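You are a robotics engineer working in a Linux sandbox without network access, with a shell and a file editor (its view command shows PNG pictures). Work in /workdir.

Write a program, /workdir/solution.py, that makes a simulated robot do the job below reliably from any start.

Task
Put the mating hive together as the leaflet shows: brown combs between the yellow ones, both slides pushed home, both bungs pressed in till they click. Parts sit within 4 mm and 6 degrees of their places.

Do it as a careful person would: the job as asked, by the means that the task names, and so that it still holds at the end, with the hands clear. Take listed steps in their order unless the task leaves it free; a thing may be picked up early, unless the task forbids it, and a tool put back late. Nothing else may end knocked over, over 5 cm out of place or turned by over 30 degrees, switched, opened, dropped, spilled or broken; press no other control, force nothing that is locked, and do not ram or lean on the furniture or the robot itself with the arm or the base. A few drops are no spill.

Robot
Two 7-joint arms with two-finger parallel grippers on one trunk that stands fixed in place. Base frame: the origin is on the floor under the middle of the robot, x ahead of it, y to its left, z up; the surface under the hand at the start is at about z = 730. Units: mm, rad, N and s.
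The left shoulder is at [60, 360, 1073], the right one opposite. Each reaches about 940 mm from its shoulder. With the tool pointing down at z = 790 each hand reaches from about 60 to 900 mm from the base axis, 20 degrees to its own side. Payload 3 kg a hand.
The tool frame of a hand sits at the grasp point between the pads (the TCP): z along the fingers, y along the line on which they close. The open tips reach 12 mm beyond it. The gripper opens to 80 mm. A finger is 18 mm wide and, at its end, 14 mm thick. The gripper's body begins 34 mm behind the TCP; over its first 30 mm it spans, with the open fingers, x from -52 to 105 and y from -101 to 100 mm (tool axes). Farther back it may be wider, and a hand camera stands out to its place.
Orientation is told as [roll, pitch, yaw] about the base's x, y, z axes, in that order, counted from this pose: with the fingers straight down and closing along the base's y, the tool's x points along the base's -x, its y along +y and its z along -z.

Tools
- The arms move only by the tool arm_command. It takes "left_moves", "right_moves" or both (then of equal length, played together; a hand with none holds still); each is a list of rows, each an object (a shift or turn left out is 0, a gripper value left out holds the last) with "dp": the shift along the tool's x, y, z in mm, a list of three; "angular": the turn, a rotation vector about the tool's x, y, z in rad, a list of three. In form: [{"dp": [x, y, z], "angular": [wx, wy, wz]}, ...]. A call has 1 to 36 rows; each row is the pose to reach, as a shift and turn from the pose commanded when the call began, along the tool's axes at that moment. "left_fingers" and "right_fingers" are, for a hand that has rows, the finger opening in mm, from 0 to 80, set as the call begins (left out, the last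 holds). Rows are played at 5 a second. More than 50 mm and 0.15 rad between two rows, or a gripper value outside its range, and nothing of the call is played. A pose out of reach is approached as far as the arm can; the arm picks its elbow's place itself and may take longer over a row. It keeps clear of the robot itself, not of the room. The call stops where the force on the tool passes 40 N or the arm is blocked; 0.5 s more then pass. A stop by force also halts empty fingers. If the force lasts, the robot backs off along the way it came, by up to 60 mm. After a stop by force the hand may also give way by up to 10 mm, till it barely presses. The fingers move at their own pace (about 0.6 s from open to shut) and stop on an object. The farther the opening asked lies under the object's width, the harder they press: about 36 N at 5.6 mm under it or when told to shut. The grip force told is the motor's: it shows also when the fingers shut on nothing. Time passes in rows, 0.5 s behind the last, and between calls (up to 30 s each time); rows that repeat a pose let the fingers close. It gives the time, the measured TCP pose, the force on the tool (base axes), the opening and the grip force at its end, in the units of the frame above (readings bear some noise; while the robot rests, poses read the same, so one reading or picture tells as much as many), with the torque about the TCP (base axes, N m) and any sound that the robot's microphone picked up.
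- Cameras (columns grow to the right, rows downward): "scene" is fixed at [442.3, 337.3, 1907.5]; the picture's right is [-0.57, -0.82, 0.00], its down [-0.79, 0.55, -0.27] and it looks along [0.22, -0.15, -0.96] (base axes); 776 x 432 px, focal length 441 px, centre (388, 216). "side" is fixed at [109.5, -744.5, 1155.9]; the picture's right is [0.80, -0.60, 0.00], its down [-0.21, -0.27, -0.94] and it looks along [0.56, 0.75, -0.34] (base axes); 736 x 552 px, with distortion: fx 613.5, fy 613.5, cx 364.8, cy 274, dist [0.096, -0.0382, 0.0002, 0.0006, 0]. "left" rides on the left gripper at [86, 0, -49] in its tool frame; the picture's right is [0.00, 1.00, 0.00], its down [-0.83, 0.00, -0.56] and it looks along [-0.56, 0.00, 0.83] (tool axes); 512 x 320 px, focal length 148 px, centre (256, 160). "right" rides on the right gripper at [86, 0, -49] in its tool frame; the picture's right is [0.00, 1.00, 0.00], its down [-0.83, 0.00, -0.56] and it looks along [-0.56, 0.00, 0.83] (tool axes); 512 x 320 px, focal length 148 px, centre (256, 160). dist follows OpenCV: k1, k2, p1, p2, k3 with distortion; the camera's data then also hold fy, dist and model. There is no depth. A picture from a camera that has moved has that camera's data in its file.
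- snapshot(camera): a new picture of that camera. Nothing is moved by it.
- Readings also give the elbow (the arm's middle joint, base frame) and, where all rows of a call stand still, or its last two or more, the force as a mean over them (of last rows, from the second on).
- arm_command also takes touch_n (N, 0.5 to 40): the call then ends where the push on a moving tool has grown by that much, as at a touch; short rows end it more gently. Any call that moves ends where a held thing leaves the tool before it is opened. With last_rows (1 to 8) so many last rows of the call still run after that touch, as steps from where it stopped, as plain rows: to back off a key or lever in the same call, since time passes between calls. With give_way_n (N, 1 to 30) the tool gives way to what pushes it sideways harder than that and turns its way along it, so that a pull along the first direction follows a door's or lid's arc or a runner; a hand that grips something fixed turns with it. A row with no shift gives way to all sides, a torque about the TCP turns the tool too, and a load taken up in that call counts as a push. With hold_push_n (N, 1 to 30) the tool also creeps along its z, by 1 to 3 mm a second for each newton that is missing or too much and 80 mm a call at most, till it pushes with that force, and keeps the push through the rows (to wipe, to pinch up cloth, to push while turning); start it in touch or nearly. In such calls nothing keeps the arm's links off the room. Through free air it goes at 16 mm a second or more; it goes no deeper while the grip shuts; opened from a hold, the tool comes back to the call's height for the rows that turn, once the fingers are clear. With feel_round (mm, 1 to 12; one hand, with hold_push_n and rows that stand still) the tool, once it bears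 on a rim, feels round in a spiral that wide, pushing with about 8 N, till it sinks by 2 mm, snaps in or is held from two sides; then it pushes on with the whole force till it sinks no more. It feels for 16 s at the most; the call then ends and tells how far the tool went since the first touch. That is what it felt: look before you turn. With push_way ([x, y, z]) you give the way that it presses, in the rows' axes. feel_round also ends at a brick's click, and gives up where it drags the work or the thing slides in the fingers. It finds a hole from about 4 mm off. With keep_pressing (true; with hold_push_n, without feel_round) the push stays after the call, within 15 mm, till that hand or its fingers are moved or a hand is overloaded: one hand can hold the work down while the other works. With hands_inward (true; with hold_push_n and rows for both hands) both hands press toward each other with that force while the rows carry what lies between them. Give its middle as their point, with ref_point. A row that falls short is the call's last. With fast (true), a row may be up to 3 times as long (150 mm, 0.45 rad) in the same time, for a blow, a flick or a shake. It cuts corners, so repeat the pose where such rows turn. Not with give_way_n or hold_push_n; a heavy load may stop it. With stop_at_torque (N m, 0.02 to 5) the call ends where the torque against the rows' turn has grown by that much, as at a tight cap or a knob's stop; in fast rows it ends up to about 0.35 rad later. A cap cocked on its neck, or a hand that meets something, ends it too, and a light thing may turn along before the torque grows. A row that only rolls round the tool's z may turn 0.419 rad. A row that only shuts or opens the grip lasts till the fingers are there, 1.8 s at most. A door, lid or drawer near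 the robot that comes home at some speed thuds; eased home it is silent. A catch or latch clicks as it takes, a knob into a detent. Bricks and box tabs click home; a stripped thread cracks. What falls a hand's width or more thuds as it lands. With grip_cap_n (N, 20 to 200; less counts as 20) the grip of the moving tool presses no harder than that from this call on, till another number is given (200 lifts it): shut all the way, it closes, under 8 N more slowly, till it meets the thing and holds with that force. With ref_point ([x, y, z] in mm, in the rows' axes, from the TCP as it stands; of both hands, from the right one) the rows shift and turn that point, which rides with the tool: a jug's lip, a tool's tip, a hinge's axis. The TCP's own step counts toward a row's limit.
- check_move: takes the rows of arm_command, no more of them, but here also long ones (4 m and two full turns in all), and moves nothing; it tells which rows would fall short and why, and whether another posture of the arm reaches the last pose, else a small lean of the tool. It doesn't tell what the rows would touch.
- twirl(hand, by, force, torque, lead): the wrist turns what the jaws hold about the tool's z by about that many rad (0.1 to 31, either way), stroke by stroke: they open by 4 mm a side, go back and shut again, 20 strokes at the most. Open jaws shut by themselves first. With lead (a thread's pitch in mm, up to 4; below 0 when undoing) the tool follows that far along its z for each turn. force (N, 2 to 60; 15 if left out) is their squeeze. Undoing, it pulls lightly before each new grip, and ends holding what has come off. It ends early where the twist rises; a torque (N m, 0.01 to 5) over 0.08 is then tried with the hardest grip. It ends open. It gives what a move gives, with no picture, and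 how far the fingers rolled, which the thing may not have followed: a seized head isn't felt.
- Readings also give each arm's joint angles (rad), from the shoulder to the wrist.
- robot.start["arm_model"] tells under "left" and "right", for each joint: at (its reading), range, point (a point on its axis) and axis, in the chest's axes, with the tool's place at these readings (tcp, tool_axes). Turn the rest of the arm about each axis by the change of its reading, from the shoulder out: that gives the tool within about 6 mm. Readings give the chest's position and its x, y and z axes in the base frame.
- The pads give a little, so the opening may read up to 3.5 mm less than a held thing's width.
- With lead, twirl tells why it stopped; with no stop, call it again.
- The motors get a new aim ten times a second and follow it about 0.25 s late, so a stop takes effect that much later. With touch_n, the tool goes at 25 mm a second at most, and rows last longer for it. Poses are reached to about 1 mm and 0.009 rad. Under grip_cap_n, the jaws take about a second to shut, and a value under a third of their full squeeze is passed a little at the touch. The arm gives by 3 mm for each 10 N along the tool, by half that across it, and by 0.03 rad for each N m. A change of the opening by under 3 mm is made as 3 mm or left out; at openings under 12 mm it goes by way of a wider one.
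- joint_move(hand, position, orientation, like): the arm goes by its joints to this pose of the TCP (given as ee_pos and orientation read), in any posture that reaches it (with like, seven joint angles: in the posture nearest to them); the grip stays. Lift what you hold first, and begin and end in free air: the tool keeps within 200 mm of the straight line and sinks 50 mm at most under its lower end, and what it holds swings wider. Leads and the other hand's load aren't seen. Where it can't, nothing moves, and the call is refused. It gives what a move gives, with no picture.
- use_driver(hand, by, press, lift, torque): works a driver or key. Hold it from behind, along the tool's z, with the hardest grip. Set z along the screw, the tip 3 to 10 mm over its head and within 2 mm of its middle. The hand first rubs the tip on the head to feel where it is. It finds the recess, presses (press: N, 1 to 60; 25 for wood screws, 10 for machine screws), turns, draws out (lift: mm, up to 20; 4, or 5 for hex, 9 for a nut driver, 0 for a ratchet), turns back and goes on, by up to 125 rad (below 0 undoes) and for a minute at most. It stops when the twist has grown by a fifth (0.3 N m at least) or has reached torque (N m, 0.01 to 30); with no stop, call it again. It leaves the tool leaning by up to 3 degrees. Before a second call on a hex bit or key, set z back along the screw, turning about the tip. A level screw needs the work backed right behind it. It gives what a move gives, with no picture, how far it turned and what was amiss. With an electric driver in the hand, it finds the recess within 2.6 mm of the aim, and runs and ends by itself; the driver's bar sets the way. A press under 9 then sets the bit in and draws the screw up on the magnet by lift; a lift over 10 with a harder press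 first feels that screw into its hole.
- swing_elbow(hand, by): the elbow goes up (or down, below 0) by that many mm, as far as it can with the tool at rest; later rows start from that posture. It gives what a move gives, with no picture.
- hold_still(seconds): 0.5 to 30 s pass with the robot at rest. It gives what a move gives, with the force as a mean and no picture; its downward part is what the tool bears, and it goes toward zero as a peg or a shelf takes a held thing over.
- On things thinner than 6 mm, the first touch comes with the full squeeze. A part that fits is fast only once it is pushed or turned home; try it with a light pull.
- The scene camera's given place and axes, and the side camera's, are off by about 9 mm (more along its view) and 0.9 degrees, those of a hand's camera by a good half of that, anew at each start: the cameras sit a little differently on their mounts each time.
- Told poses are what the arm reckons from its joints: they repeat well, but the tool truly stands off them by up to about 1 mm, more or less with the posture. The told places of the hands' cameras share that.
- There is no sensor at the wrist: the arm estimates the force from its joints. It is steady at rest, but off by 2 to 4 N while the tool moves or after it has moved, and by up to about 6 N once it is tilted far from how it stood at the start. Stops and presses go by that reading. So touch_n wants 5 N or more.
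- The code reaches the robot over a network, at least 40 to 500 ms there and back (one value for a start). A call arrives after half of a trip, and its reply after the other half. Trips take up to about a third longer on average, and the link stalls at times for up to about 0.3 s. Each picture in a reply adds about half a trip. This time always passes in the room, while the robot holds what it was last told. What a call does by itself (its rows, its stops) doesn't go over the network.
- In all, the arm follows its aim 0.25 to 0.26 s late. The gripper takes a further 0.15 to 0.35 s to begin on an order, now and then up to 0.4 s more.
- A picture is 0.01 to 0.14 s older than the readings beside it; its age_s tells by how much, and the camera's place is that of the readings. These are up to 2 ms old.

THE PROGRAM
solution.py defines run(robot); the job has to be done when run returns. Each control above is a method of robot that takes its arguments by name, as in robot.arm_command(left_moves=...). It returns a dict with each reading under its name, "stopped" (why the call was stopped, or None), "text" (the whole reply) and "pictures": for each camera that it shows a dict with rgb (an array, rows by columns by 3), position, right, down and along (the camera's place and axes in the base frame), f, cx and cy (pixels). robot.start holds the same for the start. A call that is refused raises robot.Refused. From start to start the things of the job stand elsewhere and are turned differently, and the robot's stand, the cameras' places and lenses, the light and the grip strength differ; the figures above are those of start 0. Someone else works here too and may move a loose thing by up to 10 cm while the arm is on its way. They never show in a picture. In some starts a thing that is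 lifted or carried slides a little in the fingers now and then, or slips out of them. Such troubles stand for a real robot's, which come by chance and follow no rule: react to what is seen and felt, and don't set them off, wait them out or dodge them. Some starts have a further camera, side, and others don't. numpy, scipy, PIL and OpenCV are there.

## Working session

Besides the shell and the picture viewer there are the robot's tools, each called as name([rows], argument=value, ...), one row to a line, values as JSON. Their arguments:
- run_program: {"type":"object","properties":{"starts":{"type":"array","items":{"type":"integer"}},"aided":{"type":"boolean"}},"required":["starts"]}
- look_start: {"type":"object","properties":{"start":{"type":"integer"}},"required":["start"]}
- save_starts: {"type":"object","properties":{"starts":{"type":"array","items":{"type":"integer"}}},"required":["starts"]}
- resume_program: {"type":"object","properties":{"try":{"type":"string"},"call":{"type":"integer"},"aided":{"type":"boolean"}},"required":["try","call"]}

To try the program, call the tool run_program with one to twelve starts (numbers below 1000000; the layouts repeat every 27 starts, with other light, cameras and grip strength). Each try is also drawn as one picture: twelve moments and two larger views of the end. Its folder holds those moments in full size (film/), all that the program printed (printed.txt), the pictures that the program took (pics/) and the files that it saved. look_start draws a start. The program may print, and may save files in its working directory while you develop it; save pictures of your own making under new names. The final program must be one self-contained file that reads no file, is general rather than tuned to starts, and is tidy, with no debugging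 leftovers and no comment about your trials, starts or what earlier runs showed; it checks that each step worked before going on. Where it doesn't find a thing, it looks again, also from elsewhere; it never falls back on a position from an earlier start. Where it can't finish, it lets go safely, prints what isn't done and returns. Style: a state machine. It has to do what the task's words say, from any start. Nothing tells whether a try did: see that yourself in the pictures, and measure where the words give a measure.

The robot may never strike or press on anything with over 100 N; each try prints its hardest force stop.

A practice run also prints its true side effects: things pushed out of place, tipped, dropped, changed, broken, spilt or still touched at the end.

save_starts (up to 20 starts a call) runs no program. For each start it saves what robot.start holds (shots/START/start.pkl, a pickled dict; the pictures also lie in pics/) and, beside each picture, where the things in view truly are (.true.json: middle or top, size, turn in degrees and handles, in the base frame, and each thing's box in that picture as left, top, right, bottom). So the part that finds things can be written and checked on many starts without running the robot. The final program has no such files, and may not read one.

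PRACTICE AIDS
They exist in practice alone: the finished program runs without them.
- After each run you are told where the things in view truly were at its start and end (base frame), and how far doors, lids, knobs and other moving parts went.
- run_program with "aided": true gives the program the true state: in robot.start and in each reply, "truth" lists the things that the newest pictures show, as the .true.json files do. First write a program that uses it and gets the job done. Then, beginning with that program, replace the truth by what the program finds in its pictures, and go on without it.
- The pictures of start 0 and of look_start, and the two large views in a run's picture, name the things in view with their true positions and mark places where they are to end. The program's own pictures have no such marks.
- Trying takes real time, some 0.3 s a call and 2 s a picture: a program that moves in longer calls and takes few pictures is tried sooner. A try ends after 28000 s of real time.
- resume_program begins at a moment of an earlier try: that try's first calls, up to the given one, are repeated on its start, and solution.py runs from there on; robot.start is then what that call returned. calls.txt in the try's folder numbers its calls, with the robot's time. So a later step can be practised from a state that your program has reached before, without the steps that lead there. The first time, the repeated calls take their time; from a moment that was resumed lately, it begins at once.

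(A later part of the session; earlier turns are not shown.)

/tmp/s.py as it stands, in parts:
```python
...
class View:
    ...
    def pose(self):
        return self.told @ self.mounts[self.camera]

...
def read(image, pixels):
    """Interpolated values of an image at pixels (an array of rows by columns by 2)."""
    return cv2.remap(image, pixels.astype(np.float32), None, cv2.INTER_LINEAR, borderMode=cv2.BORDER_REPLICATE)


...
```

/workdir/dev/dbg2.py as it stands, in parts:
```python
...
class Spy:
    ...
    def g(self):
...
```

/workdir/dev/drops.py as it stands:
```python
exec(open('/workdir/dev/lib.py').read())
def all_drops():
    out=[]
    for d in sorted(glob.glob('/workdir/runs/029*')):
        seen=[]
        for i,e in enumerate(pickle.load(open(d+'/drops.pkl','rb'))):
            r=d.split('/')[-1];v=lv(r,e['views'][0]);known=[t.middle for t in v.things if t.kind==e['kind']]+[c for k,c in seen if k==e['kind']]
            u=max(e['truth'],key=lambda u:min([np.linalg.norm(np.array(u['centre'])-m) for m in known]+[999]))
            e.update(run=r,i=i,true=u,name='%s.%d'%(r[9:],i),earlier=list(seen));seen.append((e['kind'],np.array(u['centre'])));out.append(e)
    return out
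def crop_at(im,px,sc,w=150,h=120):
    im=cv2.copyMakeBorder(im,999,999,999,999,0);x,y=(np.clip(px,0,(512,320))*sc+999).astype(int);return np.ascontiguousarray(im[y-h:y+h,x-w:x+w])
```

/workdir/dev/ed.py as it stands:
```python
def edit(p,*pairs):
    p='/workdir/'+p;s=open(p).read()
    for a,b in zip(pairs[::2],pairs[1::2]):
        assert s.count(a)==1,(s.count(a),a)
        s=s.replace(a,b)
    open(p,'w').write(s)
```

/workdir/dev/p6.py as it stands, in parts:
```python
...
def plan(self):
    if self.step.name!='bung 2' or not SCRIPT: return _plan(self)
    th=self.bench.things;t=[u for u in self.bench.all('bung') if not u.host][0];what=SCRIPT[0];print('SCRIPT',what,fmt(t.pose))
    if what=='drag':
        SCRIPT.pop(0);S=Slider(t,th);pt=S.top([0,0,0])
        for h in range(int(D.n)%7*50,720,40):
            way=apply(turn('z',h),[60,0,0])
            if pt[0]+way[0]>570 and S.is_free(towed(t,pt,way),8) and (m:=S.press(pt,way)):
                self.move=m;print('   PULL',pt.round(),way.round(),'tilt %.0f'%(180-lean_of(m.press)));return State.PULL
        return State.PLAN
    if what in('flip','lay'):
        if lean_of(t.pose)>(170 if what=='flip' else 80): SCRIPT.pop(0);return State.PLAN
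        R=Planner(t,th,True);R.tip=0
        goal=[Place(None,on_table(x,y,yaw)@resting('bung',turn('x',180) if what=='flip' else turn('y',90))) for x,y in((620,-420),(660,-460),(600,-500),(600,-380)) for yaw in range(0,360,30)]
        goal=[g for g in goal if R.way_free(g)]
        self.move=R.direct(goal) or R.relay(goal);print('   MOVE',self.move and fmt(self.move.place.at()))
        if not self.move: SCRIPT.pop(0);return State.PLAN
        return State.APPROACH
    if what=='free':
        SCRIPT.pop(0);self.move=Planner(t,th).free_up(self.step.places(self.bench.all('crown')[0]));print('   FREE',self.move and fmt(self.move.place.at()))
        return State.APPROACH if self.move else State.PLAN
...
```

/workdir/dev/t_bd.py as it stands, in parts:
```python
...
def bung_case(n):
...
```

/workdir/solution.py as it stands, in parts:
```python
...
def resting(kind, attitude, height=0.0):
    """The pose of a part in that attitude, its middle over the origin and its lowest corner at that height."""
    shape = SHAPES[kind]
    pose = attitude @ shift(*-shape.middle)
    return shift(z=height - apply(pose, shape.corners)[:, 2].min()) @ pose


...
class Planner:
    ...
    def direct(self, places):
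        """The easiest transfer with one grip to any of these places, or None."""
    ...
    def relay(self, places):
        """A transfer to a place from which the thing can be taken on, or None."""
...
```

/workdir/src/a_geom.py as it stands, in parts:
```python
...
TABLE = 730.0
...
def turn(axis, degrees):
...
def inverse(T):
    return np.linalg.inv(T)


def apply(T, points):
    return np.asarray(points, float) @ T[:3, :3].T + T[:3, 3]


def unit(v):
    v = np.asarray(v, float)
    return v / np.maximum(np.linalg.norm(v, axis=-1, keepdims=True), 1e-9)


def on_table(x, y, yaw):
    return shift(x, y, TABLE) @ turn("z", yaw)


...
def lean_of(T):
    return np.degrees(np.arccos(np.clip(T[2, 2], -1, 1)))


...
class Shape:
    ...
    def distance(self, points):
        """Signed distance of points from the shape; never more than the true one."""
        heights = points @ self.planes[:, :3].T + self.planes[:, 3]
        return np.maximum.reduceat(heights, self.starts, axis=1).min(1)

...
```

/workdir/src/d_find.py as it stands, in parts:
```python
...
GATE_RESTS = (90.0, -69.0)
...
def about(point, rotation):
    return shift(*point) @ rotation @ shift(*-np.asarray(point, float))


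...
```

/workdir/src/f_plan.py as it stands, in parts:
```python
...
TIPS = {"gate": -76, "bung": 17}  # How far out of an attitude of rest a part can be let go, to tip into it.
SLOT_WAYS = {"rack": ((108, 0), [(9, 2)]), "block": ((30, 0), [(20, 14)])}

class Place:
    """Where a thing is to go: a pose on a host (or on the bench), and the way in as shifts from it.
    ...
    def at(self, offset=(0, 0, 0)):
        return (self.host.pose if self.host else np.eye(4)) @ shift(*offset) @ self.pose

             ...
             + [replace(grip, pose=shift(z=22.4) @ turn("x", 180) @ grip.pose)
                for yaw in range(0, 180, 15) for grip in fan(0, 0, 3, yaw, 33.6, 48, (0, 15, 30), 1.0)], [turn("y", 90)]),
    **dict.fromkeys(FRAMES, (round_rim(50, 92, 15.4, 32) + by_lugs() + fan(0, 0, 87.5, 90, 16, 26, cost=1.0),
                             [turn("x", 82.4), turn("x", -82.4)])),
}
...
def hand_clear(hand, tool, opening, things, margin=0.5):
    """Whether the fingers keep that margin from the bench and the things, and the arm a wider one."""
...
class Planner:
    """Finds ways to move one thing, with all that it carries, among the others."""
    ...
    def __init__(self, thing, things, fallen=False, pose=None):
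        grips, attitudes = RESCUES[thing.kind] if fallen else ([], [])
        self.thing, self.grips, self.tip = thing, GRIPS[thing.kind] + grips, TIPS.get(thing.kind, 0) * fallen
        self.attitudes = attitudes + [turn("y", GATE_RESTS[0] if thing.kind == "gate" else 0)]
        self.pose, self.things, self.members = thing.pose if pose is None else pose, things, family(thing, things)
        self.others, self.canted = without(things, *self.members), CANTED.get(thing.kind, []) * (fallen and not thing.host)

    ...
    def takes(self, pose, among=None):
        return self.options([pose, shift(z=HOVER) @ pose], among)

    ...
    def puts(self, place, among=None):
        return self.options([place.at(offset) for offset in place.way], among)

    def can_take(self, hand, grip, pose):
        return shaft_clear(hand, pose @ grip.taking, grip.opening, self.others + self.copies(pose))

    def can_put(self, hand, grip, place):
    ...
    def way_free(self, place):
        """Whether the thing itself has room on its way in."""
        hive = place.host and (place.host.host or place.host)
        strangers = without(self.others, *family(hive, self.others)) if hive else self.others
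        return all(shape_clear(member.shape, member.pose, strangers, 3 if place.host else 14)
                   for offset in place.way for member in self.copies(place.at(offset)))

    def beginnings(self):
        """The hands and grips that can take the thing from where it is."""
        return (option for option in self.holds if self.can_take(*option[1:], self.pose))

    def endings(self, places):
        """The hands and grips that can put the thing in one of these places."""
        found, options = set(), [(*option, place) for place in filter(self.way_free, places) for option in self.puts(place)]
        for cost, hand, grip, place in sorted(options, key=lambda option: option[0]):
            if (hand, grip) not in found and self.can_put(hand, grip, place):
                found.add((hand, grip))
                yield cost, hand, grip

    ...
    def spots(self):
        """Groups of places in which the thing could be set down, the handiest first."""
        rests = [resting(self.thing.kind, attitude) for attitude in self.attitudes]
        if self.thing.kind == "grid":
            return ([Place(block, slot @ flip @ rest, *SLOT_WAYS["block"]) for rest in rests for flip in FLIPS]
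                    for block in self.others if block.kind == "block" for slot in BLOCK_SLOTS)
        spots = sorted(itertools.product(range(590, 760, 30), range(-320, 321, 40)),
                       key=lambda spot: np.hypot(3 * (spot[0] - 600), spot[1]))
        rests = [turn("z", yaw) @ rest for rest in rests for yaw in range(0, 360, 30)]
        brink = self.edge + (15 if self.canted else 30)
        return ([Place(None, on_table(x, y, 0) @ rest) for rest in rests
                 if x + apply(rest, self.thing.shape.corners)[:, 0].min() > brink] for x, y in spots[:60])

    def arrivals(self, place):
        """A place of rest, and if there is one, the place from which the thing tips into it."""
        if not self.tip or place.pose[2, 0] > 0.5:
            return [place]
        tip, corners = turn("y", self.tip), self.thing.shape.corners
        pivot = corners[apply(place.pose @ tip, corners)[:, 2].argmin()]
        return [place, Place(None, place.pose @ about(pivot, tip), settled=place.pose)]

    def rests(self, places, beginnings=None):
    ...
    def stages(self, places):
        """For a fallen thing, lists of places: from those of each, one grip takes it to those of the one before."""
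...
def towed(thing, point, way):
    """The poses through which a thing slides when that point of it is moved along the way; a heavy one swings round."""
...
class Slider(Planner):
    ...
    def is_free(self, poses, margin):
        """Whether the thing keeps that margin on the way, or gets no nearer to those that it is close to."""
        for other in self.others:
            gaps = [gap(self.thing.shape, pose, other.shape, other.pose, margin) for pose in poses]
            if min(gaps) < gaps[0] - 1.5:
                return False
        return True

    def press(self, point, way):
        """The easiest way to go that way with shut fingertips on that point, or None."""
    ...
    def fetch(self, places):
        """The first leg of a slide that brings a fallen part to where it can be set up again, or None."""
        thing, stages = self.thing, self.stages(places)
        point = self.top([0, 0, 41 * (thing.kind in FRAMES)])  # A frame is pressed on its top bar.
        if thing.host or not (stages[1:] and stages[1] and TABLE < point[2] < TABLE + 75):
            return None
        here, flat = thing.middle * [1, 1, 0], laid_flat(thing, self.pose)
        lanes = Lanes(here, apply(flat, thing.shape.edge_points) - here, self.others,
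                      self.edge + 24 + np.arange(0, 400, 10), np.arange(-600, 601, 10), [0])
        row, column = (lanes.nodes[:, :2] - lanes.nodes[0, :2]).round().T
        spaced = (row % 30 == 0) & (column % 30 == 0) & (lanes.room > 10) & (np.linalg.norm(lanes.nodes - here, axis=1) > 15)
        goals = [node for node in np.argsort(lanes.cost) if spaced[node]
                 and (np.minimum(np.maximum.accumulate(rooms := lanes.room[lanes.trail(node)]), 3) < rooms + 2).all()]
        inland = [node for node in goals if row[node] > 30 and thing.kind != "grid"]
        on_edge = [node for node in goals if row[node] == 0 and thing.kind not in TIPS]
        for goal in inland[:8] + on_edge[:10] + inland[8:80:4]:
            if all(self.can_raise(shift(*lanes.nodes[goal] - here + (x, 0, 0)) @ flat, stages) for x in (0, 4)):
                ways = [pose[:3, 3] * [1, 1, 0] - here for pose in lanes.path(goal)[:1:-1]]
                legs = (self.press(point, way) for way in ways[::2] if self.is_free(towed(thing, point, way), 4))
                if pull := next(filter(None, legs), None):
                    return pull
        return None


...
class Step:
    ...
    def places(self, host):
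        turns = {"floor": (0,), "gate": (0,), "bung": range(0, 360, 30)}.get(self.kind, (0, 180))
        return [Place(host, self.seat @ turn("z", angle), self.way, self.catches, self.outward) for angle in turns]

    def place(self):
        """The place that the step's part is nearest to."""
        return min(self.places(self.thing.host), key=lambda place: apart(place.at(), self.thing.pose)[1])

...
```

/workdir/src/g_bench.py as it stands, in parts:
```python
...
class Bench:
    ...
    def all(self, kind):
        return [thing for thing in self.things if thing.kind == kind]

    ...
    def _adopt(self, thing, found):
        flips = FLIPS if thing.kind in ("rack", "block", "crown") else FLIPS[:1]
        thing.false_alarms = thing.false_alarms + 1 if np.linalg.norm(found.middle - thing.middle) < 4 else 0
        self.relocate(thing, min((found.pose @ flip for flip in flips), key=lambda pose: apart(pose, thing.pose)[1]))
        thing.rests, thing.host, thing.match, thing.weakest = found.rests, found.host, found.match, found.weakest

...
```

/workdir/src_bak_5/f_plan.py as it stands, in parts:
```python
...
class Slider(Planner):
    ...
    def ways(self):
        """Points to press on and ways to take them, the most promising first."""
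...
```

```bash
cd /workdir && grep -v "miss \|see v.* \(body\|crown\) " runs/057_start313/log.txt | cut -c1-200 | head -120; cat /tmp/h0 /tmp/h1
```

```text
CHOOSE [floor slide] #348 0s cpu1
SCRIPT drag (696.1 -401.2 730.0 y-0.1 l0.0)
   PULL [ 696. -401.  752.] [-21. -56.   0.] tilt 0
PULL [bung 2] #348 0s cpu1
     #349 631s l 19r {'left_fingers': 80.0} [490.3, 399.8, 1060.8] F[2.6, -0.9, -1.5] op79.4  
     #350 636s r 26r {'right_fingers': 0.0} [695.8, -402.0, 844.9] F[0.9, 1.0, 0.2] op0.0  
   see v[351, 352] bung m0.58 w0.52 n27 g1.3 d[ 0.2 -0.  -0. ] 0.0deg err[-0.7 -0.3  0.2] yaw0/-124 tilt0
     #353 639s r 9r  [696.4, -401.9, 775.0] F[0.4, 1.2, 0.1] op0.0  
     #354 643s r 24r {'touch_n': 7} [696.8, -402.0, 764.4] F[0.2, 1.4, 0.1] op0.0 ['stopped in row 16 (right hand): TOUCH'] 
     #355 645s r 14r {'hold_push_n': 12} [688.0, -425.4, 764.6] F[1.1, 0.0, 0.1] op6.1 ['stopped in row 8 (right hand): the force on the tool passed its limit at 40 N (the readings are from after the 
     #356 647s r 8r  [688.2, -426.7, 833.4] F[-0.2, 1.1, -0.3] op0.0  
   see v[357, 358] bung m0.61 w0.54 n25 g1.3 d[5.3 4.1 0. ] 0.0deg err[ 0.8 -0.6  0.2] yaw0/-124 tilt0
SCRIPT drag (692.8 -420.6 730.0 y-0.1 l0.0)
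   PULL [ 693. -421.  752.] [39. 46.  0.] tilt 0
PULL [bung 2] #358 647s cpu1
     #359 654s r 29r {'right_fingers': 0.0} [693.3, -420.5, 844.6] F[-0.2, 0.3, 0.0] op0.0  
   see v[360, 361] bung m0.65 w0.54 n26 g1.3 d[-2.9  1.3 -0. ] 0.1deg err[-2.1  0.7  0.2] yaw0/-124 tilt0
     #362 657s r 9r  [690.5, -419.6, 774.2] F[0.2, 1.6, -1.3] op0.0  
     #363 660s r 23r {'touch_n': 7} [690.1, -419.1, 764.5] F[-0.1, 0.4, -0.2] op0.0 ['stopped in row 13 (right hand): TOUCH'] 
     #364 663s r 14r {'hold_push_n': 12} [725.8, -382.8, 764.3] F[0.0, 0.8, -0.5] op0.0 ['stopped in row 12 (right hand): the force on the tool passed its limit at 40 N (the readings are from after th
     #365 665s r 8r  [726.5, -383.6, 835.5] F[-0.1, 1.0, -0.7] op0.0  
   see v[366, 367] bung m0.68 w0.55 n30 g1.3 d[-1.9 -8.1 -0. ] 0.0deg err[-2.3 -0.1  0.2] yaw0/-123 tilt0
SCRIPT lay (723.7 -391.1 730.0 y-0.2 l0.0)
   MOVE None
SCRIPT drag (723.7 -391.1 730.0 y-0.2 l0.0)
   PULL [ 724. -391.  752.] [-52.  30.   0.] tilt 12
PULL [bung 2] #367 665s cpu19
     #368 684s r 6r {'right_fingers': 0.0} [723.6, -392.3, 847.9] F[-1.0, 1.7, -0.7] op0.0  
   see v[369, 370] bung m0.58 w0.51 n26 g1.4 d[ 0.1 -0.1  0. ] 0.0deg err[-2.2 -0.2  0.2] yaw0/-123 tilt0
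     #371 687s r 9r  [724.1, -392.2, 776.8] F[0.0, 1.2, 0.0] op0.0  
     #372 691s r 24r {'touch_n': 7} [725.0, -391.8, 765.9] F[-0.9, 1.0, -1.0] op0.0 ['stopped in row 15 (right hand): TOUCH'] 
     #373 693s r 14r {'hold_push_n': 12} [709.4, -382.3, 765.9] F[-0.5, 0.1, 0.9] op0.0 ['stopped in row 7 (right hand): the force on the tool passed its limit at 40 N (the readings are from after the
     #374 695s r 8r  [709.1, -382.7, 835.6] F[-0.2, 1.3, 0.4] op0.0  
   see v[375, 376] bung m0.60 w0.52 n27 g1.3 d[ 2.  -0.5 -0. ] 0.0deg err[-1.8 -0.2  0.2] yaw0/-124 tilt0
SCRIPT flip (710.2 -382.2 730.0 y-0.2 l0.0)
   MOVE None
SCRIPT drag (710.2 -382.2 730.0 y-0.2 l0.0)
   PULL [ 710. -382.  752.] [-21. -56.   0.] tilt 0
PULL [bung 2] #376 695s cpu39
     #377 721s r 29r {'right_fingers': 0.0} [710.1, -382.2, 845.1] F[-0.4, 1.4, -0.5] op0.0  
   see v[378, 379] bung m0.62 w0.55 n27 g1.4 d[ 2.6 -1.1  0. ] 0.2deg err[ 0.8 -1.3  0.2] yaw0/-124 tilt0
     #380 724s r 9r  [712.9, -383.2, 775.2] F[-0.9, 0.7, 0.2] op0.0  
     #381 728s r 24r {'touch_n': 7} [713.3, -383.7, 764.3] F[-1.6, 0.6, -1.0] op0.0 ['stopped in row 16 (right hand): TOUCH'] 
     #382 731s r 13r {'hold_push_n': 12} [692.5, -436.3, 764.2] F[2.2, 5.7, 10.7] op0.3  
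     #383 733s r 8r  [690.2, -438.7, 827.4] F[0.6, 0.9, -1.0] op0.0  
   see v[384, 385] bung m0.62 w0.54 n26 g1.2 d[2.8 2.2 0. ] 0.2deg err[ 0.9 -0.7  0.2] yaw0/-125 tilt0
SCRIPT free (694.9 -433.7 730.0 y-0.2 l0.0)
   FREE (590.0 -0.0 730.0 y-0.2 l0.0)
APPROACH [bung 2] #385 733s cpu49
     #386 751s r 34r {'right_fingers': 56.0} [694.8, -433.8, 823.3] F[0.7, 1.2, -0.1] op56.3  
   see v[387, 388] bung m0.63 w0.53 n28 g1.2 d[-2.2  2.1 -0. ] 0.4deg err[-1.3  1.4  0.2] yaw0/-125 tilt0
GRIP [bung 2] #388 751s cpu49
     #389 753s r 6r  [692.7, -431.2, 781.4] F[-0.1, 1.3, -0.7] op56.3  
   see v[390] bung m0.65 w0.51 n32 g0.8 d[-0.1  0.1 -0. ] 0.0deg err[-1.4  1.5  0.2] yaw0/-125 tilt0
     #391 756s r 13r {'touch_n': 9} [692.4, -431.5, 753.1] F[0.0, 1.3, -0.7] op56.3  
     #392 758s r 4r {'right_fingers': 0.0} [692.4, -431.2, 753.1] F[-1.2, 0.1, -0.2] op32.0  
CARRY [bung 2] #392 758s cpu49
     #393 760s r 8r  [692.7, -431.0, 775.4] F[-0.5, 1.0, -1.3] op32.0  
     #394 766s r 26r  [589.1, -0.5, 770.4] F[0.2, 1.3, -1.1] op31.7  
INSERT [bung 2] #394 766s cpu49
   see v[395, 396] bung(held) m0.60 w0.51 n26 g0.7 d[ 2.  -0.   0.4] 3.5deg err[-3.4  1.3  2.1] yaw0/-126 tilt0
     #397 770s r 6r {'touch_n': 10} [592.2, -1.0, 758.9] F[0.0, 0.0, -0.9] op31.7  
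     #398 772s r 10r {'touch_n': 7} [591.9, -1.3, 756.5] F[0.6, 0.1, -0.6] op31.7 ['stopped in row 7 (right hand): TOUCH'] 
RELEASE [bung 2] #398 772s cpu51
     #399 774s r 4r {'right_fingers': 56.0} [591.9, -1.3, 756.5] F[0.4, 0.3, -0.5] op55.7  
     #400 775s r 6r  [591.9, -1.2, 801.2] F[-0.2, 0.5, -1.5] op55.7  
CHECK [bung 2] #400 775s cpu51
   see v[401, 402] bung m0.66 w0.52 n37 g1.1 d[0.2 0.  0. ] 0.0deg err[-1.8  1.   0.2] yaw0/-126 tilt0
CHOOSE [bung 2] #402 775s cpu51
PLAN [bung 2] #402 775s cpu51
   plan bung right (590.2 0.0 730.0 y-0.2 l0.0) -> (737.5 -91.1 855.6 y-4.0 l0.2) grip [ 0.  0. 23.]  tilt 0
APPROACH [bung 2] #402 775s cpu51
     #403 778s r 9r {'right_fingers': 56.0} [590.3, -0.0, 823.1] F[0.1, 1.9, -0.8] op55.7  
   see v[404, 405] bung m0.63 w0.51 n33 g1.2 d[ 0.  -0.3 -0. ] 0.0deg err[-1.8  0.8  0.2] yaw0/-126 tilt0
GRIP [bung 2] #405 778s cpu51
     #406 780s r 6r  [590.7, 0.2, 781.2] F[-0.5, 1.0, -0.4] op55.7  
   see v[407] bung m0.69 w0.52 n32 g0.8 d[-0.2 -0.1 -0. ] 0.0deg err[-2.   0.6  0.2] yaw0/-126 tilt0
     #408 784s r 13r {'touch_n': 9} [589.5, 0.2, 753.2] F[0.1, 0.4, 0.3] op55.7  
     #409 786s r 4r {'right_fingers': 0.0} [589.5, 0.2, 753.3] F[0.0, 0.4, 0.3] op32.0  
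CARRY [bung 2] #409 786s cpu51
     #410 788s r 8r  [589.9, -0.1, 775.2] F[-0.9, -0.6, -0.5] op32.0  
     #411 792s r 16r  [737.4, -91.3, 908.5] F[-0.4, 0.8, -1.2] op32.0  
INSERT [bung 2] #411 792s cpu51
   see v[412, 413] bung(held) m0.68 w0.53 n27 g0.7 d[-0.2 -0.1  0.6] 1.2deg err[-0.9  0.6 -1.2] yaw-3/-130 tilt1
     #414 794s r 7r {'touch_n': 9} [736.0, -90.5, 889.9] F[0.1, 0.2, -1.1] op32.0  
     #415 795s r 2r {'touch_n': 9} [736.1, -90.5, 890.1] F[0.2, 0.2, -1.0] op32.0  
   see v[416, 417] bung(held) m0.69 w0.54 n27 g0.7 d[ 0. -0.  0.] 0.0deg err[-1.4  0.3 -0.6] yaw-3/-130 tilt1
     #418 798s r 8r {'touch_n': 8} [735.8, -90.5, 885.2] F[-1.1, 0.1, 1.1] op32.0  
   see v[419, 420] bung(held) m0.59 w0.51 n22 g0.7 d[0. 0. 0.] 0.0deg err[-1.7  0.3 -1.5] yaw-4/-131 tilt1
     #421 801s r 9r {'touch_n': 7} [735.7, -90.4, 883.5] F[-0.7, 0.8, -0.5] op32.0 ['stopped in row 7 (right hand): TOUCH'] 
RELEASE [bung 2] #421 801s cpu53
     #422 803s r 4r {'right_fingers': 56.0} [735.7, -90.4, 883.5] F[-0.8, 0.9, -1.0] op56.0  
     #423 805s r 6r  [735.7, -90.4, 928.4] F[-0.6, 0.5, -1.1] op56.0  
PLAN [bung 2] #423 805s cpu53
PUSH [bung 2] #423 805s cpu53
     #424 807s r 9r {'right_fingers': 0.0} [735.8, -90.3, 947.8] F[-0.7, 0.6, 0.0] op0.0  
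   see v[425, 426] bung m0.70 w0.55 n34 g1.1 d[0.  0.3 0.1] 0.3deg err[-1.2  1.  -1.2] yaw-4/-131 tilt1
     #427 811s r 13r {'touch_n': 9} [736.3, -90.2, 902.8] F[-1.1, 0.1, -0.4] op0.0  
     #428 814s r 13r  [736.2, -90.0, 893.6] F[-6.1, -3.0, 14.6] op0.0  
     #429 817s r 11r  [736.6, -90.3, 889.2] F[-13.0, -2.8, 29.2] op0.0 ['heard: snap'] 
     #430 820s r 10r  [735.8, -91.0, 924.6] F[0.8, 0.1, -1.8] op0.0  
CHECK [bung 2] #430 820s cpu53
   see v[431, 432] bung m0.70 w0.55 n34 g1.0 d[-0.3  0.4 -0.1] 0.1deg err[-1.8  1.   0.3] yaw-4/-131 tilt0
CHOOSE [bung 2] #432 820s cpu54
REVIEW [bung 2] #432 820s cpu54
     #433 823s r 10r {'right_fingers': 80.0} [693.6, -7.1, 965.2] F[-1.1, 0.6, -0.6] op79.4  
   see v[434, 435] floor m0.69 w0.61 n165 g1.7 d[-0.8  0.2  0.2] 1.4deg err[-0.2 -0.2  0.5] yaw-94/-94 tilt0
CHOOSE [bung 2] #435 823s cpu54
PLAN [roof] #435 823s cpu54
9 303 [ 602. -138.] rel [ 157. -128.] l180 290s pulll(-6,18) | buR l180 | buR l107 | buR l17 | DONE
```

```bash
cd /workdir && pkill -f t_bd.py; cat > /tmp/e1.py <<'E'
exec(open('dev/ed.py').read())
edit('src/f_plan.py',
'''        if not self.tip or place.pose[2, 0] > 0.5:
            return [place]
        tip, corners = turn("y", self.tip), self.thing.shape.corners
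''','''        down, corners = -place.pose[2, :3], self.thing.shape.corners
        if not self.tip or self.thing.kind == "gate" and down[0] < -0.5:
            return [place]
        spin = turn("z", np.degrees(np.arctan2(down[1], down[0] + 1e-6)))
        tip = spin @ turn("y", self.tip) @ inverse(spin)
''',
'''(0, 15, 30), 1.0)], [turn("y", 90)]),
''','''(0, 15, 30), 1.0)],
             [turn("y", 90) @ turn("z", spin) for spin in range(0, 360, 30)]),
''',
'''                legs = (self.press(point, way) for way in ways[::2] if self.is_free(towed(thing, point, way), 4))
''','''                behind = 8 * (thing.kind == "bung")  # Pressed in its middle, it would rear up.
                legs = (self.press(point - behind * unit(way), way) for way in ways[::2]
                        if self.is_free(towed(thing, point, way), 4))
''')
E
python /tmp/e1.py; grep -n GATE_RESTS src/d_find.py | head -2; dev/t2 t_bd.py "[7,2,11,9,6,1,10,19]" 300
```

```text
13:GATE_RESTS = (90.0, -69.0)
211:            found = [thing for angle in GATE_RESTS for thing in self.candidates(kind, turn("y", angle), 0, near, 1 + count // 2)]
2 298 [ 669. -286.] rel [ 273. -150.] l180 106s buR l180 | buR l107 | buR l17 | DONE
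```

```bash
cd /workdir && cat > /tmp/v9.py <<'E'
import sys;sys.argv=['x']
exec(open('/workdir/dev/t_bd.py').read())
J,t,r=bung_case(7);th=J.bench.things;crown=J.bench.all('crown')[0];places=J.step.places(crown)
P=Planner(t,th);t0=time.time()
st=P.stages(places);print(len(st[1]),time.time()-t0)
R=Planner(t,th,True);B=list(R.beginnings());print(len(B),time.time()-t0)
from collections import Counter
print(Counter((h,round(lean_of(t.pose@g.pose))) for c,h,g in B))
E=list(R.endings(st[1][:24]));print(len(E),Counter((h,round(lean_of(g.pose))) for c,h,g in E),time.time()-t0)
for k,group in enumerate(R.spots()):
    n1=n2=n3=n4=0
    for place in group:
        if any(R.puts(a,B) for a in R.arrivals(place)):
            n1+=1
            if R.way_free(place):
                n2+=1;o=R.takes(place.at(),E)[:12];c=next((c for c,*op in o if R.can_take(*op,place.at())),np.inf)
                n3+=c<1.8
                if c<1.8: n4+=any(R.can_put(h,g,a) for a in R.arrivals(place) for _,h,g in R.puts(a,B)[:6])
    print(k,np.round(group[0].pose[:2,3]),len(group),n1,n2,n3,n4,round(time.time()-t0),flush=True)
    if k>10:break
E
python /tmp/v9.py
```

```text
72 2.9197258949279785
64 3.7556354999542236
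Counter({('right', 165): 30, ('right', 180): 20, ('right', 150): 13, ('right', 133): 1})
316 Counter({('left', 160): 48, ('right', 160): 48, ('left', 180): 36, ('right', 180): 36, ('left', 165): 24, ('right', 165): 24, ('left', 152): 24, ('right', 152): 24, ('left', 138): 13, ('right', 138): 13, ('left', 132): 12, ('right', 132): 12, ('left', 118): 1, ('right', 118): 1}) 13.965196371078491
0 [579.   0.] 156 24 24 1 0 14
1 [579. -40.] 156 39 39 2 0 14
2 [579.  40.] 156 22 22 0 0 14
3 [609.   0.] 156 35 35 0 0 15
4 [609. -40.] 156 40 26 1 0 15
5 [609.  40.] 156 23 23 0 0 15
6 [579. -80.] 156 34 34 2 0 15
7 [579.  80.] 156 12 12 0 0 15
8 [609. -80.] 156 35 20 0 0 15
9 [609.  80.] 156 12 12 0 0 15
10 [ 579. -120.] 156 44 44 2 0 16
11 [579. 120.] 156 11 0 0 0 16
```

```bash
cd /workdir && cat > /tmp/e1.py <<'E'
exec(open('dev/ed.py').read())
edit('src/f_plan.py',
'''        spots = sorted(itertools.product(range(590, 760, 30), range(-320, 321, 40)),
                       key=lambda spot: np.hypot(3 * (spot[0] - 600), spot[1]))
        rests = [turn("z", yaw) @ rest for rest in rests for yaw in range(0, 360, 30)]
        brink = self.edge + (15 if self.canted else 30)
        return ([Place(None, on_table(x, y, 0) @ rest) for rest in rests
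                 if x + apply(rest, self.thing.shape.corners)[:, 0].min() > brink] for x, y in spots[:60])
''','''        spots = SPOTS[abs(SPOTS[:, 1]) <= 320][:60]
        if self.fallen:  # To turn a part over, the hand needs room on two sides.
            room = np.min([other.shape.distance(apply(inverse(other.pose), SPOTS)) for other in self.others], 0)
            spots = np.vstack([SPOTS[room > np.clip(room + 9 * SPOTS[:, 0] - 5800, 60, 115) + 1e9 * (SPOTS[:, 0] > 700)][::2][:12], spots])
        rests = [turn("z", yaw) @ rest for rest in rests for yaw in range(0, 360, 30)]
        brink = self.edge + (15 if self.canted else 30)
        return ([Place(None, on_table(x, y, 0) @ rest) for rest in rests
                 if x + apply(rest, self.thing.shape.corners)[:, 0].min() > brink] for x, y, _ in spots)
'''.replace("SPOTS[room > np.clip(room + 9 * SPOTS[:, 0] - 5800, 60, 115) + 1e9 * (SPOTS[:, 0] > 700)][::2][:12]","SPOTS[room > 115][::2][:12]"),
'''SLOT_WAYS = ''','''SPOTS = np.array(sorted(itertools.product(range(590, 760, 30), range(-560, 561, 40), [TABLE + 150]),
                        key=lambda spot: np.hypot(3 * (spot[0] - 600), spot[1])))
SLOT_WAYS = ''',
'''        self.attitudes = attitudes + [turn("y", GATE_RESTS[0] if thing.kind == "gate" else 0)]
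''','''        self.fallen, self.attitudes = fallen, attitudes + [turn("y", GATE_RESTS[0] if thing.kind == "gate" else 0)]
''')
E
python /tmp/e1.py; sed -i 's/\[TABLE + 150\]),/[TABLE + 140]),/' src/f_plan.py; python /tmp/v9.py
```

```text
72 2.817230463027954
64 3.5671849250793457
Counter({('right', 165): 30, ('right', 180): 20, ('right', 150): 13, ('right', 133): 1})
316 Counter({('left', 160): 48, ('right', 160): 48, ('left', 180): 36, ('right', 180): 36, ('left', 165): 24, ('right', 165): 24, ('left', 152): 24, ('right', 152): 24, ('left', 138): 13, ('right', 138): 13, ('left', 132): 12, ('right', 132): 12, ('left', 118): 1, ('right', 118): 1}) 13.668281316757202
0 [ 579. -440.] 156 48 48 4 0 14
1 [ 639. -440.] 156 40 40 2 0 14
2 [579. 480.] 156 0 0 0 0 14
3 [609. 480.] 156 0 0 0 0 14
4 [639. 480.] 156 0 0 0 0 14
5 [579. 520.] 156 0 0 0 0 14
6 [609. 520.] 156 0 0 0 0 14
7 [669. 480.] 156 0 0 0 0 15
8 [639. 520.] 156 0 0 0 0 15
9 [579. 560.] 156 0 0 0 0 15
10 [609. 560.] 156 0 0 0 0 15
11 [669. 520.] 156 0 0 0 0 15
```

```bash
cd /workdir && cat >> /tmp/v9.py <<'E'
group=next(R.spots())
for place in group:
    for a in R.arrivals(place):
        o=R.puts(a,B)
        if o:
            tk=R.takes(place.at(),E)
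            print(round(lean_of(a.pose)),np.round(a.pose[:2,2],1),[(round(c,1),round(180-lean_of(a.pose@g.pose)),R.can_put(h,g,a),hand_clear(h,a.pose@g.pose,g.opening,[])) for c,h,g in o[:3]],'|',[(round(c,1),h[0],round(180-lean_of(place.pose@g.pose)),R.can_take(h,g,place.pose)) for c,h,g in tk[:3]])
E
python /tmp/v9.py | tail -50 | cut -c1-200 | sed 's/np.float64//g'
```

```text
10 [609. 560.] 156 0 0 0 0 15
11 [669. 520.] 156 0 0 0 0 15
107 [0. 1.] [(2.1, 58, False, False)] | [(1.4, 'r', 48, True)]
107 [0. 1.] [(1.6, 58, False, False)] | [(1.4, 'r', 48, True)]
107 [-0.  1.] [(1.6, 58, False, False)] | []
107 [-1.  0.] [(1.6, 58, False, False)] | []
107 [-1.  0.] [(1.6, 58, False, False)] | []
107 [-1. -0.] [(1.6, 58, False, False)] | []
107 [-0. -1.] [(1.6, 58, False, False)] | [(0.7, 'r', 28, True), (1.4, 'r', 48, True)]
107 [-0. -1.] [(1.6, 58, False, False)] | [(0.7, 'r', 28, True), (1.4, 'r', 48, True)]
107 [0. 1.] [(2.1, 58, False, False)] | []
107 [-0.  1.] [(1.9, 58, False, False)] | []
107 [-0.  1.] [(1.9, 58, False, False)] | []
107 [-1.  0.] [(1.9, 58, False, False)] | []
107 [-1. -0.] [(1.9, 58, False, False)] | []
107 [-1. -0.] [(1.9, 58, False, False)] | []
107 [-0. -1.] [(1.9, 58, False, False)] | []
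107 [ 0. -1.] [(1.9, 58, False, False)] | []
107 [0. 1.] [(2.1, 58, False, False)] | []
107 [-0.  1.] [(2.1, 58, False, False)] | []
107 [-0.  1.] [(2.1, 58, False, False)] | []
107 [-1.  0.] [(2.1, 58, False, False)] | []
107 [-1. -0.] [(2.1, 58, False, False)] | []
107 [-1. -0.] [(2.1, 58, False, False)] | []
107 [-0. -1.] [(2.1, 58, False, False)] | []
107 [ 0. -1.] [(2.1, 58, False, False)] | []
107 [0. 1.] [(1.2, 26, True, True), (2.1, 58, False, False), (2.3, 43, True, True)] | []
107 [-0.  1.] [(1.2, 26, True, True), (1.4, 58, False, False), (2.0, 43, True, True)] | []
107 [-0.  1.] [(1.2, 26, True, True), (1.4, 58, False, False), (2.0, 43, True, True)] | []
107 [-1.  0.] [(1.2, 26, True, True), (1.4, 58, False, False), (2.0, 43, True, True)] | []
107 [-1. -0.] [(1.2, 26, True, True), (1.4, 58, False, False), (2.0, 43, True, True)] | []
107 [-1. -0.] [(1.4, 58, False, False), (2.0, 43, True, True)] | []
107 [-0. -1.] [(1.4, 58, False, False), (2.0, 43, True, True)] | []
107 [ 0. -1.] [(1.6, 58, False, False), (2.0, 43, True, True)] | []
107 [0. 1.] [(2.1, 58, False, False)] | []
107 [-0.  1.] [(1.2, 58, False, False)] | []
107 [-0.  1.] [(1.1, 58, False, False)] | []
107 [-1.  0.] [(1.1, 58, False, False)] | []
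107 [-1. -0.] [(1.1, 58, False, False)] | []
107 [-1. -0.] [(1.1, 58, False, False)] | []
107 [-0. -1.] [(1.1, 58, False, False)] | []
107 [ 0. -1.] [(1.6, 58, False, False)] | []
107 [0. 1.] [(2.1, 58, False, False)] | []
107 [0. 1.] [(1.2, 58, False, False)] | []
107 [-0.  1.] [(1.1, 58, False, False)] | []
107 [-1.  0.] [(1.1, 58, False, False)] | []
107 [-1.  0.] [(1.1, 58, False, False)] | []
107 [-1. -0.] [(1.1, 58, False, False)] | []
107 [-0. -1.] [(1.1, 58, False, False)] | []
107 [-0. -1.] [(1.6, 58, False, False)] | []
```

```bash
cd /workdir && cat > /tmp/e1.py <<'E'
exec(open('dev/ed.py').read())
edit('src/f_plan.py',
'''        down, corners = -place.pose[2, :3], self.thing.shape.corners
        if not self.tip or self.thing.kind == "gate" and down[0] < -0.5:
            return [place]
        spin = turn("z", np.degrees(np.arctan2(down[1], down[0] + 1e-6)))
        tip = spin @ turn("y", self.tip) @ inverse(spin)
''','''        if not self.tip or place.pose[2, 0] > 0.5:
            return [place]
        tip, corners = turn("y", self.tip), self.thing.shape.corners
''',
'''        return [place, Place(None, place.pose @ about(pivot, tip), settled=place.pose)]
''','''        spins = range(0, 360, 30) if self.thing.kind == "bung" and place.pose[2, 0] < -0.5 else [0]  # A bung is round.
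        return [place] + [Place(None, place.pose @ about(pivot, tip) @ turn("z", spin), settled=place.pose) for spin in spins]
''',
'''(0, 15, 30), 1.0)],
             [turn("y", 90) @ turn("z", spin) for spin in range(0, 360, 30)]),
''','''(0, 15, 30), 1.0)], [turn("y", 90)]),
''',
'''"""A place of rest, and if there is one, the place from which the thing tips into it."""''',
'''"""A place of rest, and if there are any, the places from which the thing tips into it."""''')
edit('src/g_bench.py',
'''        thing.false_alarms = thing.false_alarms + 1''','''        if thing.kind == "bung" and 45 < lean_of(found.pose) < 135:  # It is round, so any side may count as the lower one.
            flips = [turn("z", np.degrees(np.arctan2(*-found.pose[2, 1::-1])))]
        thing.false_alarms = thing.false_alarms + 1''')
E
python /tmp/e1.py; python - <<'E'
exec(open('/workdir/dev/lib.py').read())
p=turn('z',40)@turn('y',93)@turn('z',70);q=p@turn("z", np.degrees(np.arctan2(*-p[2, 1::-1])));print(q.round(2))
E
dev/t2 t_bd.py "[7,2,11,9,6,1,10,19]" 300
```

```text
[[-0.04 -0.64  0.76  0.  ]
 [-0.03  0.77  0.64  0.  ]
 [-1.    0.   -0.05  0.  ]
 [ 0.    0.    0.    1.  ]]
1 314 [ 760. -195.] rel [162.  33.] l180 88s NONE
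2 298 [ 669. -286.] rel [ 273. -150.] l180 17s buR l107 | buR l17 | DONE
6 280 [682. -49.] rel [  41. -109.] l180 66s NONE
7 312 [ 669. -451.] rel [391. -84.] l180 18s buR l107 | buR l17 | DONE
9 303 [ 602. -138.] rel [ 157. -128.] l180 35s pulll(-6,18) | buL l107 | buL l17 | DONE
10 286 [ 759. -256.] rel [244.  37.] l180 108s pullr(-70,-121) | buR l180 | buR l107 | buR l17 | DONE
11 271 [ 630. -224.] rel [ 206. -179.] l180 18s buR l107 | buR l17 | DONE
19 308 [ 747. -176.] rel [195.  15.] l0 29s pullr(28,-4) | DONE
```

```bash
cd /workdir && python - <<'E'
s=open('dev/p6.py').read()
s=s.replace("""goal=[Place(None,on_table(x,y,yaw)@resting('bung',turn('x',180) if what=='flip' else turn('y',90))) for x,y in((620,-420),(660,-460),(600,-500),(600,-380)) for yaw in range(0,360,30)]""",
"""a,b=(150,180) if what=='flip' else (70,90)
        goal=[Place(None,on_table(x,y,yaw)@resting('bung',turn('y',a)@turn('z',sp)),settled=on_table(x,y,yaw)@resting('bung',turn('y',b))) for x,y in((620,-420),(660,-460),(600,-500)) for yaw in range(0,360,30) for sp in ((0,) if what=='flip' else range(0,360,60))]""")
s=s.replace("S.press(pt,way)","S.press(pt-8*unit(way),way)").replace("R.direct(goal) or R.relay(goal)","R.direct(goal)")
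open('dev/p6.py','w').write(s)
E
./mk2 "dict(calls=1500, sb=12, clock=3200, resume=('runs/056_start313',348), stop='roof', script=['drag','drag','drag','lay','drag','flip','drag','free'])"; cat dev/p6.py >> solution.py
(nohup sh -c 'for k in feeder comb; do python dev/t_job.py 0 $k "[x for x in range(24) for _ in (0,1)]"; done' > /tmp/flat.txt 2>&1 &)
```

```text
(no output)
```

resume_program(try="056_start313", call=348, aided=true)

```text
start 313: the program ran to its end; ended at 947 s after 142 calls; force stops 0; side effects: none; picture: runs/058_start313/film.png
truly, at the start (base frame, mm): hive body middle [808.0, 29.0, 792.0], turned -89.0 degrees; floor slide middle [611.0, 1.0, 740.0], turned -92.0 degrees; entrance slide middle [661.0, -168.0, 772.0], turned -107.0 degrees; queen grid middle [642.0, -229.0, 788.0], turned -107.0 degrees; syrup feeder middle [587.0, -341.0, 779.0], turned -92.0 degrees; foundation frame middle [612.0, 228.0, 794.0], turned -90.0 degrees; comb frame middle [612.0, 348.0, 794.0], turned -90.0 degrees; comb frame middle [612.0, 268.0, 794.0], turned -90.0 degrees; comb frame middle [613.0, 188.0, 794.0], turned -90.0 degrees; foundation frame middle [612.0, 308.0, 794.0], turned -90.0 degrees; crown board middle [809.0, 401.0, 743.0], turned 101.0 degrees; hive roof middle [916.0, -346.0, 775.0], turned 130.0 degrees; cork bung middle [680.0, -320.0, 741.0], turned -20.0 degrees; cork bung middle [697.0, -401.0, 741.0], turned -124.0 degrees; frame rack middle [612.0, 268.0, 783.0], turned -90.0 degrees; slotted block middle [650.0, -204.0, 743.0], turned -107.0 degrees
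truly, at the end (base frame, mm): hive body middle [743.0, 8.0, 792.0], turned -94.0 degrees; floor slide middle [721.0, -9.0, 748.0], turned -94.0 degrees; entrance slide middle [754.0, 139.0, 785.0], turned -94.0 degrees; crown board middle [742.0, -11.0, 868.0], turned 86.0 degrees; hive roof middle [916.0, -346.0, 775.0], turned 130.0 degrees; cork bung middle [748.0, 69.0, 866.0], turned 66.0 degrees; cork bung middle [736.0, -90.0, 866.0], turned 57.0 degrees; slotted block middle [649.0, -205.0, 743.0], turned -107.0 degrees; frame rack middle [612.0, 268.0, 783.0], turned -90.0 degrees
```

```bash
cd /workdir && grep -v "miss \|see v.* \(body\|crown\) \|^[A-Z]* \[bung" runs/058_start313/log.txt | grep -v "^     #.*op[0-9.]* *$" | cut -c1-180 | head -90; cat /tmp/flat.txt
```

```text
CHOOSE [floor slide] #348 0s cpu1
SCRIPT drag (696.1 -401.2 730.0 y-0.1 l0.0)
   PULL [ 696. -401.  752.] [-21. -56.   0.] tilt 0
   see v[351, 352] bung m0.56 w0.50 n27 g1.3 d[ 0.2  0.  -0. ] 0.0deg err[-0.7 -0.2  0.2] yaw0/-124 tilt0
     #354 642s r 23r {'touch_n': 7} [699.2, -393.8, 764.3] F[0.2, 1.1, -0.3] op0.0 ['stopped in row 14 (right hand): TOUCH'] 
   see v[357, 358] bung m0.62 w0.52 n24 g1.1 d[4.5 1.5 0. ] 0.2deg err[ 0.5 -1.6  0.2] yaw0/-125 tilt0
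SCRIPT drag (683.5 -453.6 730.0 y-0.4 l0.0)
   PULL [ 683. -454.  752.] [39. 46.  0.] tilt 0
   see v[360, 361] bung m0.62 w0.52 n25 g1.2 d[-0.1  0.1  0. ] 0.0deg err[ 0.4 -1.6  0.2] yaw0/-125 tilt0
     #363 656s r 24r {'touch_n': 7} [678.7, -459.5, 764.5] F[0.4, 0.5, -0.5] op0.0 ['stopped in row 14 (right hand): TOUCH'] 
   see v[366, 367] bung m0.60 w0.53 n29 g1.3 d[-4.6 -9.4 -0. ] 0.1deg err[ 1.  -0.2  0.2] yaw0/-125 tilt0
SCRIPT drag (718.0 -419.2 730.0 y-0.5 l0.0)
   PULL [ 718. -419.  752.] [-52.  30.   0.] tilt 12
   see v[369, 370] bung m0.54 w0.48 n26 g1.4 d[0.  0.2 0. ] 0.0deg err[ 1.  -0.   0.2] yaw0/-125 tilt0
     #372 675s r 23r {'touch_n': 7} [726.6, -422.5, 765.4] F[0.5, 1.1, 0.7] op0.0 ['stopped in row 16 (right hand): TOUCH'] 
   see v[375, 376] bung m0.57 w0.49 n26 g1.2 d[-0.2  0.1 -0. ] 0.0deg err[-0.9 -0.   0.2] yaw0/-125 tilt0
SCRIPT lay (669.1 -391.0 730.0 y-0.5 l0.0)
   MOVE (660.0 -449.5 743.1 y11.2 l70.0)
   see v[378, 379] bung m0.63 w0.54 n18 g1.3 d[ 0.1 -0.1  0. ] 0.0deg err[-0.8 -0.2  0.2] yaw0/-125 tilt0
   see v[381] bung m0.66 w0.51 n20 g0.9 d[ 0.2 -0.2  0. ] 0.0deg err[-0.7 -0.3  0.2] yaw0/-125 tilt0
   see v[386, 387] bung(held) m0.79 w0.51 n13 g0.6 d[ 0.8 -0.3 -0.7] 0.1deg err[-0.  -0.9 -1.2] yaw11/-102 tilt70
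   see v[392, 393] bung m0.45 w0.41 n30 g0.9 d[ 0.6 23.7  0. ] 2.1deg err[-0.4  2.7  5.8] yaw-75/-112 tilt0
SCRIPT lay (660.2 -425.1 746.8 y-75.4 l90.0)
SCRIPT drag (660.2 -425.1 746.8 y-75.4 l90.0)
   PULL [ 661. -436.  764.] [39. 46.  0.] tilt 12
   see v[395, 396] bung m0.43 w0.44 n20 g1.3 d[-1.8  1.9  0. ] 2.3deg err[-2.2  4.6  5.8] yaw-76/-112 tilt0
     #398 723s r 24r {'touch_n': 7} [653.8, -440.6, 766.1] F[0.2, 0.7, -0.6] op0.0 ['stopped in row 24 (right hand): TOUCH'] 
   see v[401, 402] bung m0.36 w0.38 n31 g1.3 d[0. 0. 0.] 0.0deg err[31.8 40.2  0.8] yaw-76/-93 tilt53
bung 2: the bung isn't where it was
   TRUE [('bung', [749.0, 69.0, 866.0], 66.0, 0), ('bung', [667.0, -430.0, 746.0], -93.0, 53)]
   fallen v[408, 410, 412, 414] bung (671.8 -432.7 731.1 y139.2 l17.8) m0.52 w0.46 p0.31 err[ 2.2 -0.5 -4.3] yaw139/-93 tilt53 False
   fallen v[417, 419, 421, 423] bung (660.8 -436.6 737.3 y46.7 l52.4) m0.61 w0.53 p0.56 err[-0.1 -0.2 -1.9] yaw46/-93 tilt53 True
   found bung (660.8 -436.6 737.3 y46.7 l52.4) m0.61 w0.53 err[-0.1 -0.2 -1.9] yaw46/-93 tilt53
SCRIPT flip (660.8 -436.6 737.3 y46.7 l52.4)
   MOVE None
SCRIPT drag (660.8 -436.6 737.3 y46.7 l52.4)
   PULL [ 667. -430.  762.] [-52.  30.   0.] tilt 12
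   see v[425, 426] bung m0.56 w0.50 n27 g1.6 d[-0.2  0.7 -0.6] 3.0deg err[-0.3  0.5 -2.4] yaw46/-93 tilt53
     #428 808s r 24r {'touch_n': 7} [674.3, -434.2, 775.4] F[-0.3, 0.9, -0.7] op0.0 ['stopped in row 16 (right hand): TOUCH'] 
   see v[431, 432] bung m0.52 w0.49 n34 g1.2 d[ 56.7 -18.9  -3.2] 35.0deg err[23.6 60.7 -2.4] yaw46/-45 tilt53
SCRIPT free (665.5 -425.2 737.1 y46.2 l55.0)
   FREE (582.5 -368.3 746.8 y-134.5 l90.0)
   see v[434, 435] bung m0.30 w0.32 n31 g1.3 d[ 0. -0.  0.] 0.0deg err[23.6 60.7 -2.4] yaw46/-45 tilt53
bung 2: the bung isn't where it was
   TRUE [('bung', [749.0, 69.0, 866.0], 66.0, 0), ('bung', [648.0, -479.0, 746.0], -45.0, 53)]
   fallen v[441, 443, 445, 447] bung (644.8 -475.0 755.6 y111.4 l155.0) m0.51 w0.48 p0.38 err[-1.4 -0.4 -0.5] yaw111/-45 tilt53 False
   fallen v[450, 452, 454, 456] bung (652.3 -470.4 737.7 y-114.5 l54.3) m0.59 w0.54 p0.54 err[ 0.5  0.3 -1.8] yaw-114/-45 tilt53 True
   found bung (652.3 -470.4 737.7 y-114.5 l54.3) m0.59 w0.54 err[ 0.5  0.3 -1.8] yaw-114/-45 tilt53
   plan bung right (652.3 -470.4 737.7 y-114.5 l54.3) -> (737.5 -91.1 855.6 y-4.0 l0.2) grip [ 0.  0. 25.]  tilt 15
   see v[459, 460] bung m0.57 w0.50 n23 g1.2 d[0.5 0.  0.2] 1.4deg err[ 1.   0.3 -1.6] yaw-115/-45 tilt53
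   see v[462] bung m0.55 w0.50 n33 g0.9 d[0.3 0.3 0.1] 2.7deg err[ 1.2  0.6 -1.5] yaw-115/-45 tilt53
   see v[467, 468] bung(held) m0.65 w0.52 n27 g0.7 d[ 0.7 -0.3  0.5] 0.5deg err[-0.6 -0.2 -0.9] yaw-3/56 tilt1
   see v[471, 472] bung(held) m0.66 w0.50 n26 g0.7 d[0. 0. 0.] 0.0deg err[-1.  -0.   0.3] yaw-3/56 tilt2
   see v[474, 475] bung(held) m0.60 w0.49 n25 g0.7 d[0. 0. 0.] 0.0deg err[-0.9 -0.   0.3] yaw-3/56 tilt2
     #476 925s r 10r {'touch_n': 7} [735.7, -89.7, 886.6] F[-0.3, -0.4, -0.1] op31.7 ['stopped in row 8 (right hand): TOUCH'] 
   see v[480, 481] bung m0.70 w0.54 n34 g1.2 d[-1.2  1.1 -0.3] 0.3deg err[-1.5  1.  -0.1] yaw-4/56 tilt2
     #484 941s r 11r  [737.2, -89.1, 889.3] F[-6.3, -2.5, 28.8] op0.0 ['heard: snap'] 
   see v[486, 487] bung m0.70 w0.55 n33 g1.0 d[-0.   0.7 -0. ] 0.1deg err[-1.3  0.6  0. ] yaw-4/57 tilt0
   see v[489, 490] floor m0.71 w0.61 n164 g1.7 d[-0.  -0.   0.2] 1.4deg err[-0.3  0.   0.5] yaw-94/-94 tilt0
PLAN [roof] #490 946s cpu56
0 120 feeder [ 551. -220.] 269s pullr(-16,199) | B(730,-90,-80) | feLc-20 l90 | feL l0 | DONE
```

```bash
cd /workdir && sed -i 's/(150,180) if what==.flip. else (70,90)/(140,180) if what=="flip" else (92,92)/' dev/p6.py && ./mk2 "dict(calls=1500, sb=12, clock=3200, resume=('runs/056_start313',348), stop='roof', script=['lay','flip','drag','free'])"; cat dev/p6.py >> solution.py
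```

```text
(no output)
```

resume_program(try="056_start313", call=348, aided=true)

```text
start 313: the program ran to its end; ended at 774 s after 87 calls; force stops 0; side effects: none; picture: runs/059_start313/film.png
truly, at the start (base frame, mm): hive body middle [808.0, 29.0, 792.0], turned -89.0 degrees; floor slide middle [611.0, 1.0, 740.0], turned -92.0 degrees; entrance slide middle [661.0, -168.0, 772.0], turned -107.0 degrees; queen grid middle [642.0, -229.0, 788.0], turned -107.0 degrees; syrup feeder middle [587.0, -341.0, 779.0], turned -92.0 degrees; foundation frame middle [612.0, 228.0, 794.0], turned -90.0 degrees; comb frame middle [612.0, 348.0, 794.0], turned -90.0 degrees; comb frame middle [612.0, 268.0, 794.0], turned -90.0 degrees; comb frame middle [613.0, 188.0, 794.0], turned -90.0 degrees; foundation frame middle [612.0, 308.0, 794.0], turned -90.0 degrees; crown board middle [809.0, 401.0, 743.0], turned 101.0 degrees; hive roof middle [916.0, -346.0, 775.0], turned 130.0 degrees; cork bung middle [680.0, -320.0, 741.0], turned -20.0 degrees; cork bung middle [697.0, -401.0, 741.0], turned -124.0 degrees; frame rack middle [612.0, 268.0, 783.0], turned -90.0 degrees; slotted block middle [650.0, -204.0, 743.0], turned -107.0 degrees
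truly, at the end (base frame, mm): hive body middle [743.0, 7.0, 792.0], turned -94.0 degrees; floor slide middle [721.0, -9.0, 748.0], turned -94.0 degrees; entrance slide middle [754.0, 139.0, 785.0], turned -94.0 degrees; crown board middle [743.0, -9.0, 868.0], turned 85.0 degrees; hive roof middle [916.0, -346.0, 775.0], turned 130.0 degrees; cork bung middle [749.0, 71.0, 867.0], turned 66.0 degrees; cork bung middle [736.0, -89.0, 866.0], turned -101.0 degrees; slotted block middle [649.0, -205.0, 743.0], turned -107.0 degrees; frame rack middle [612.0, 268.0, 783.0], turned -90.0 degrees
```

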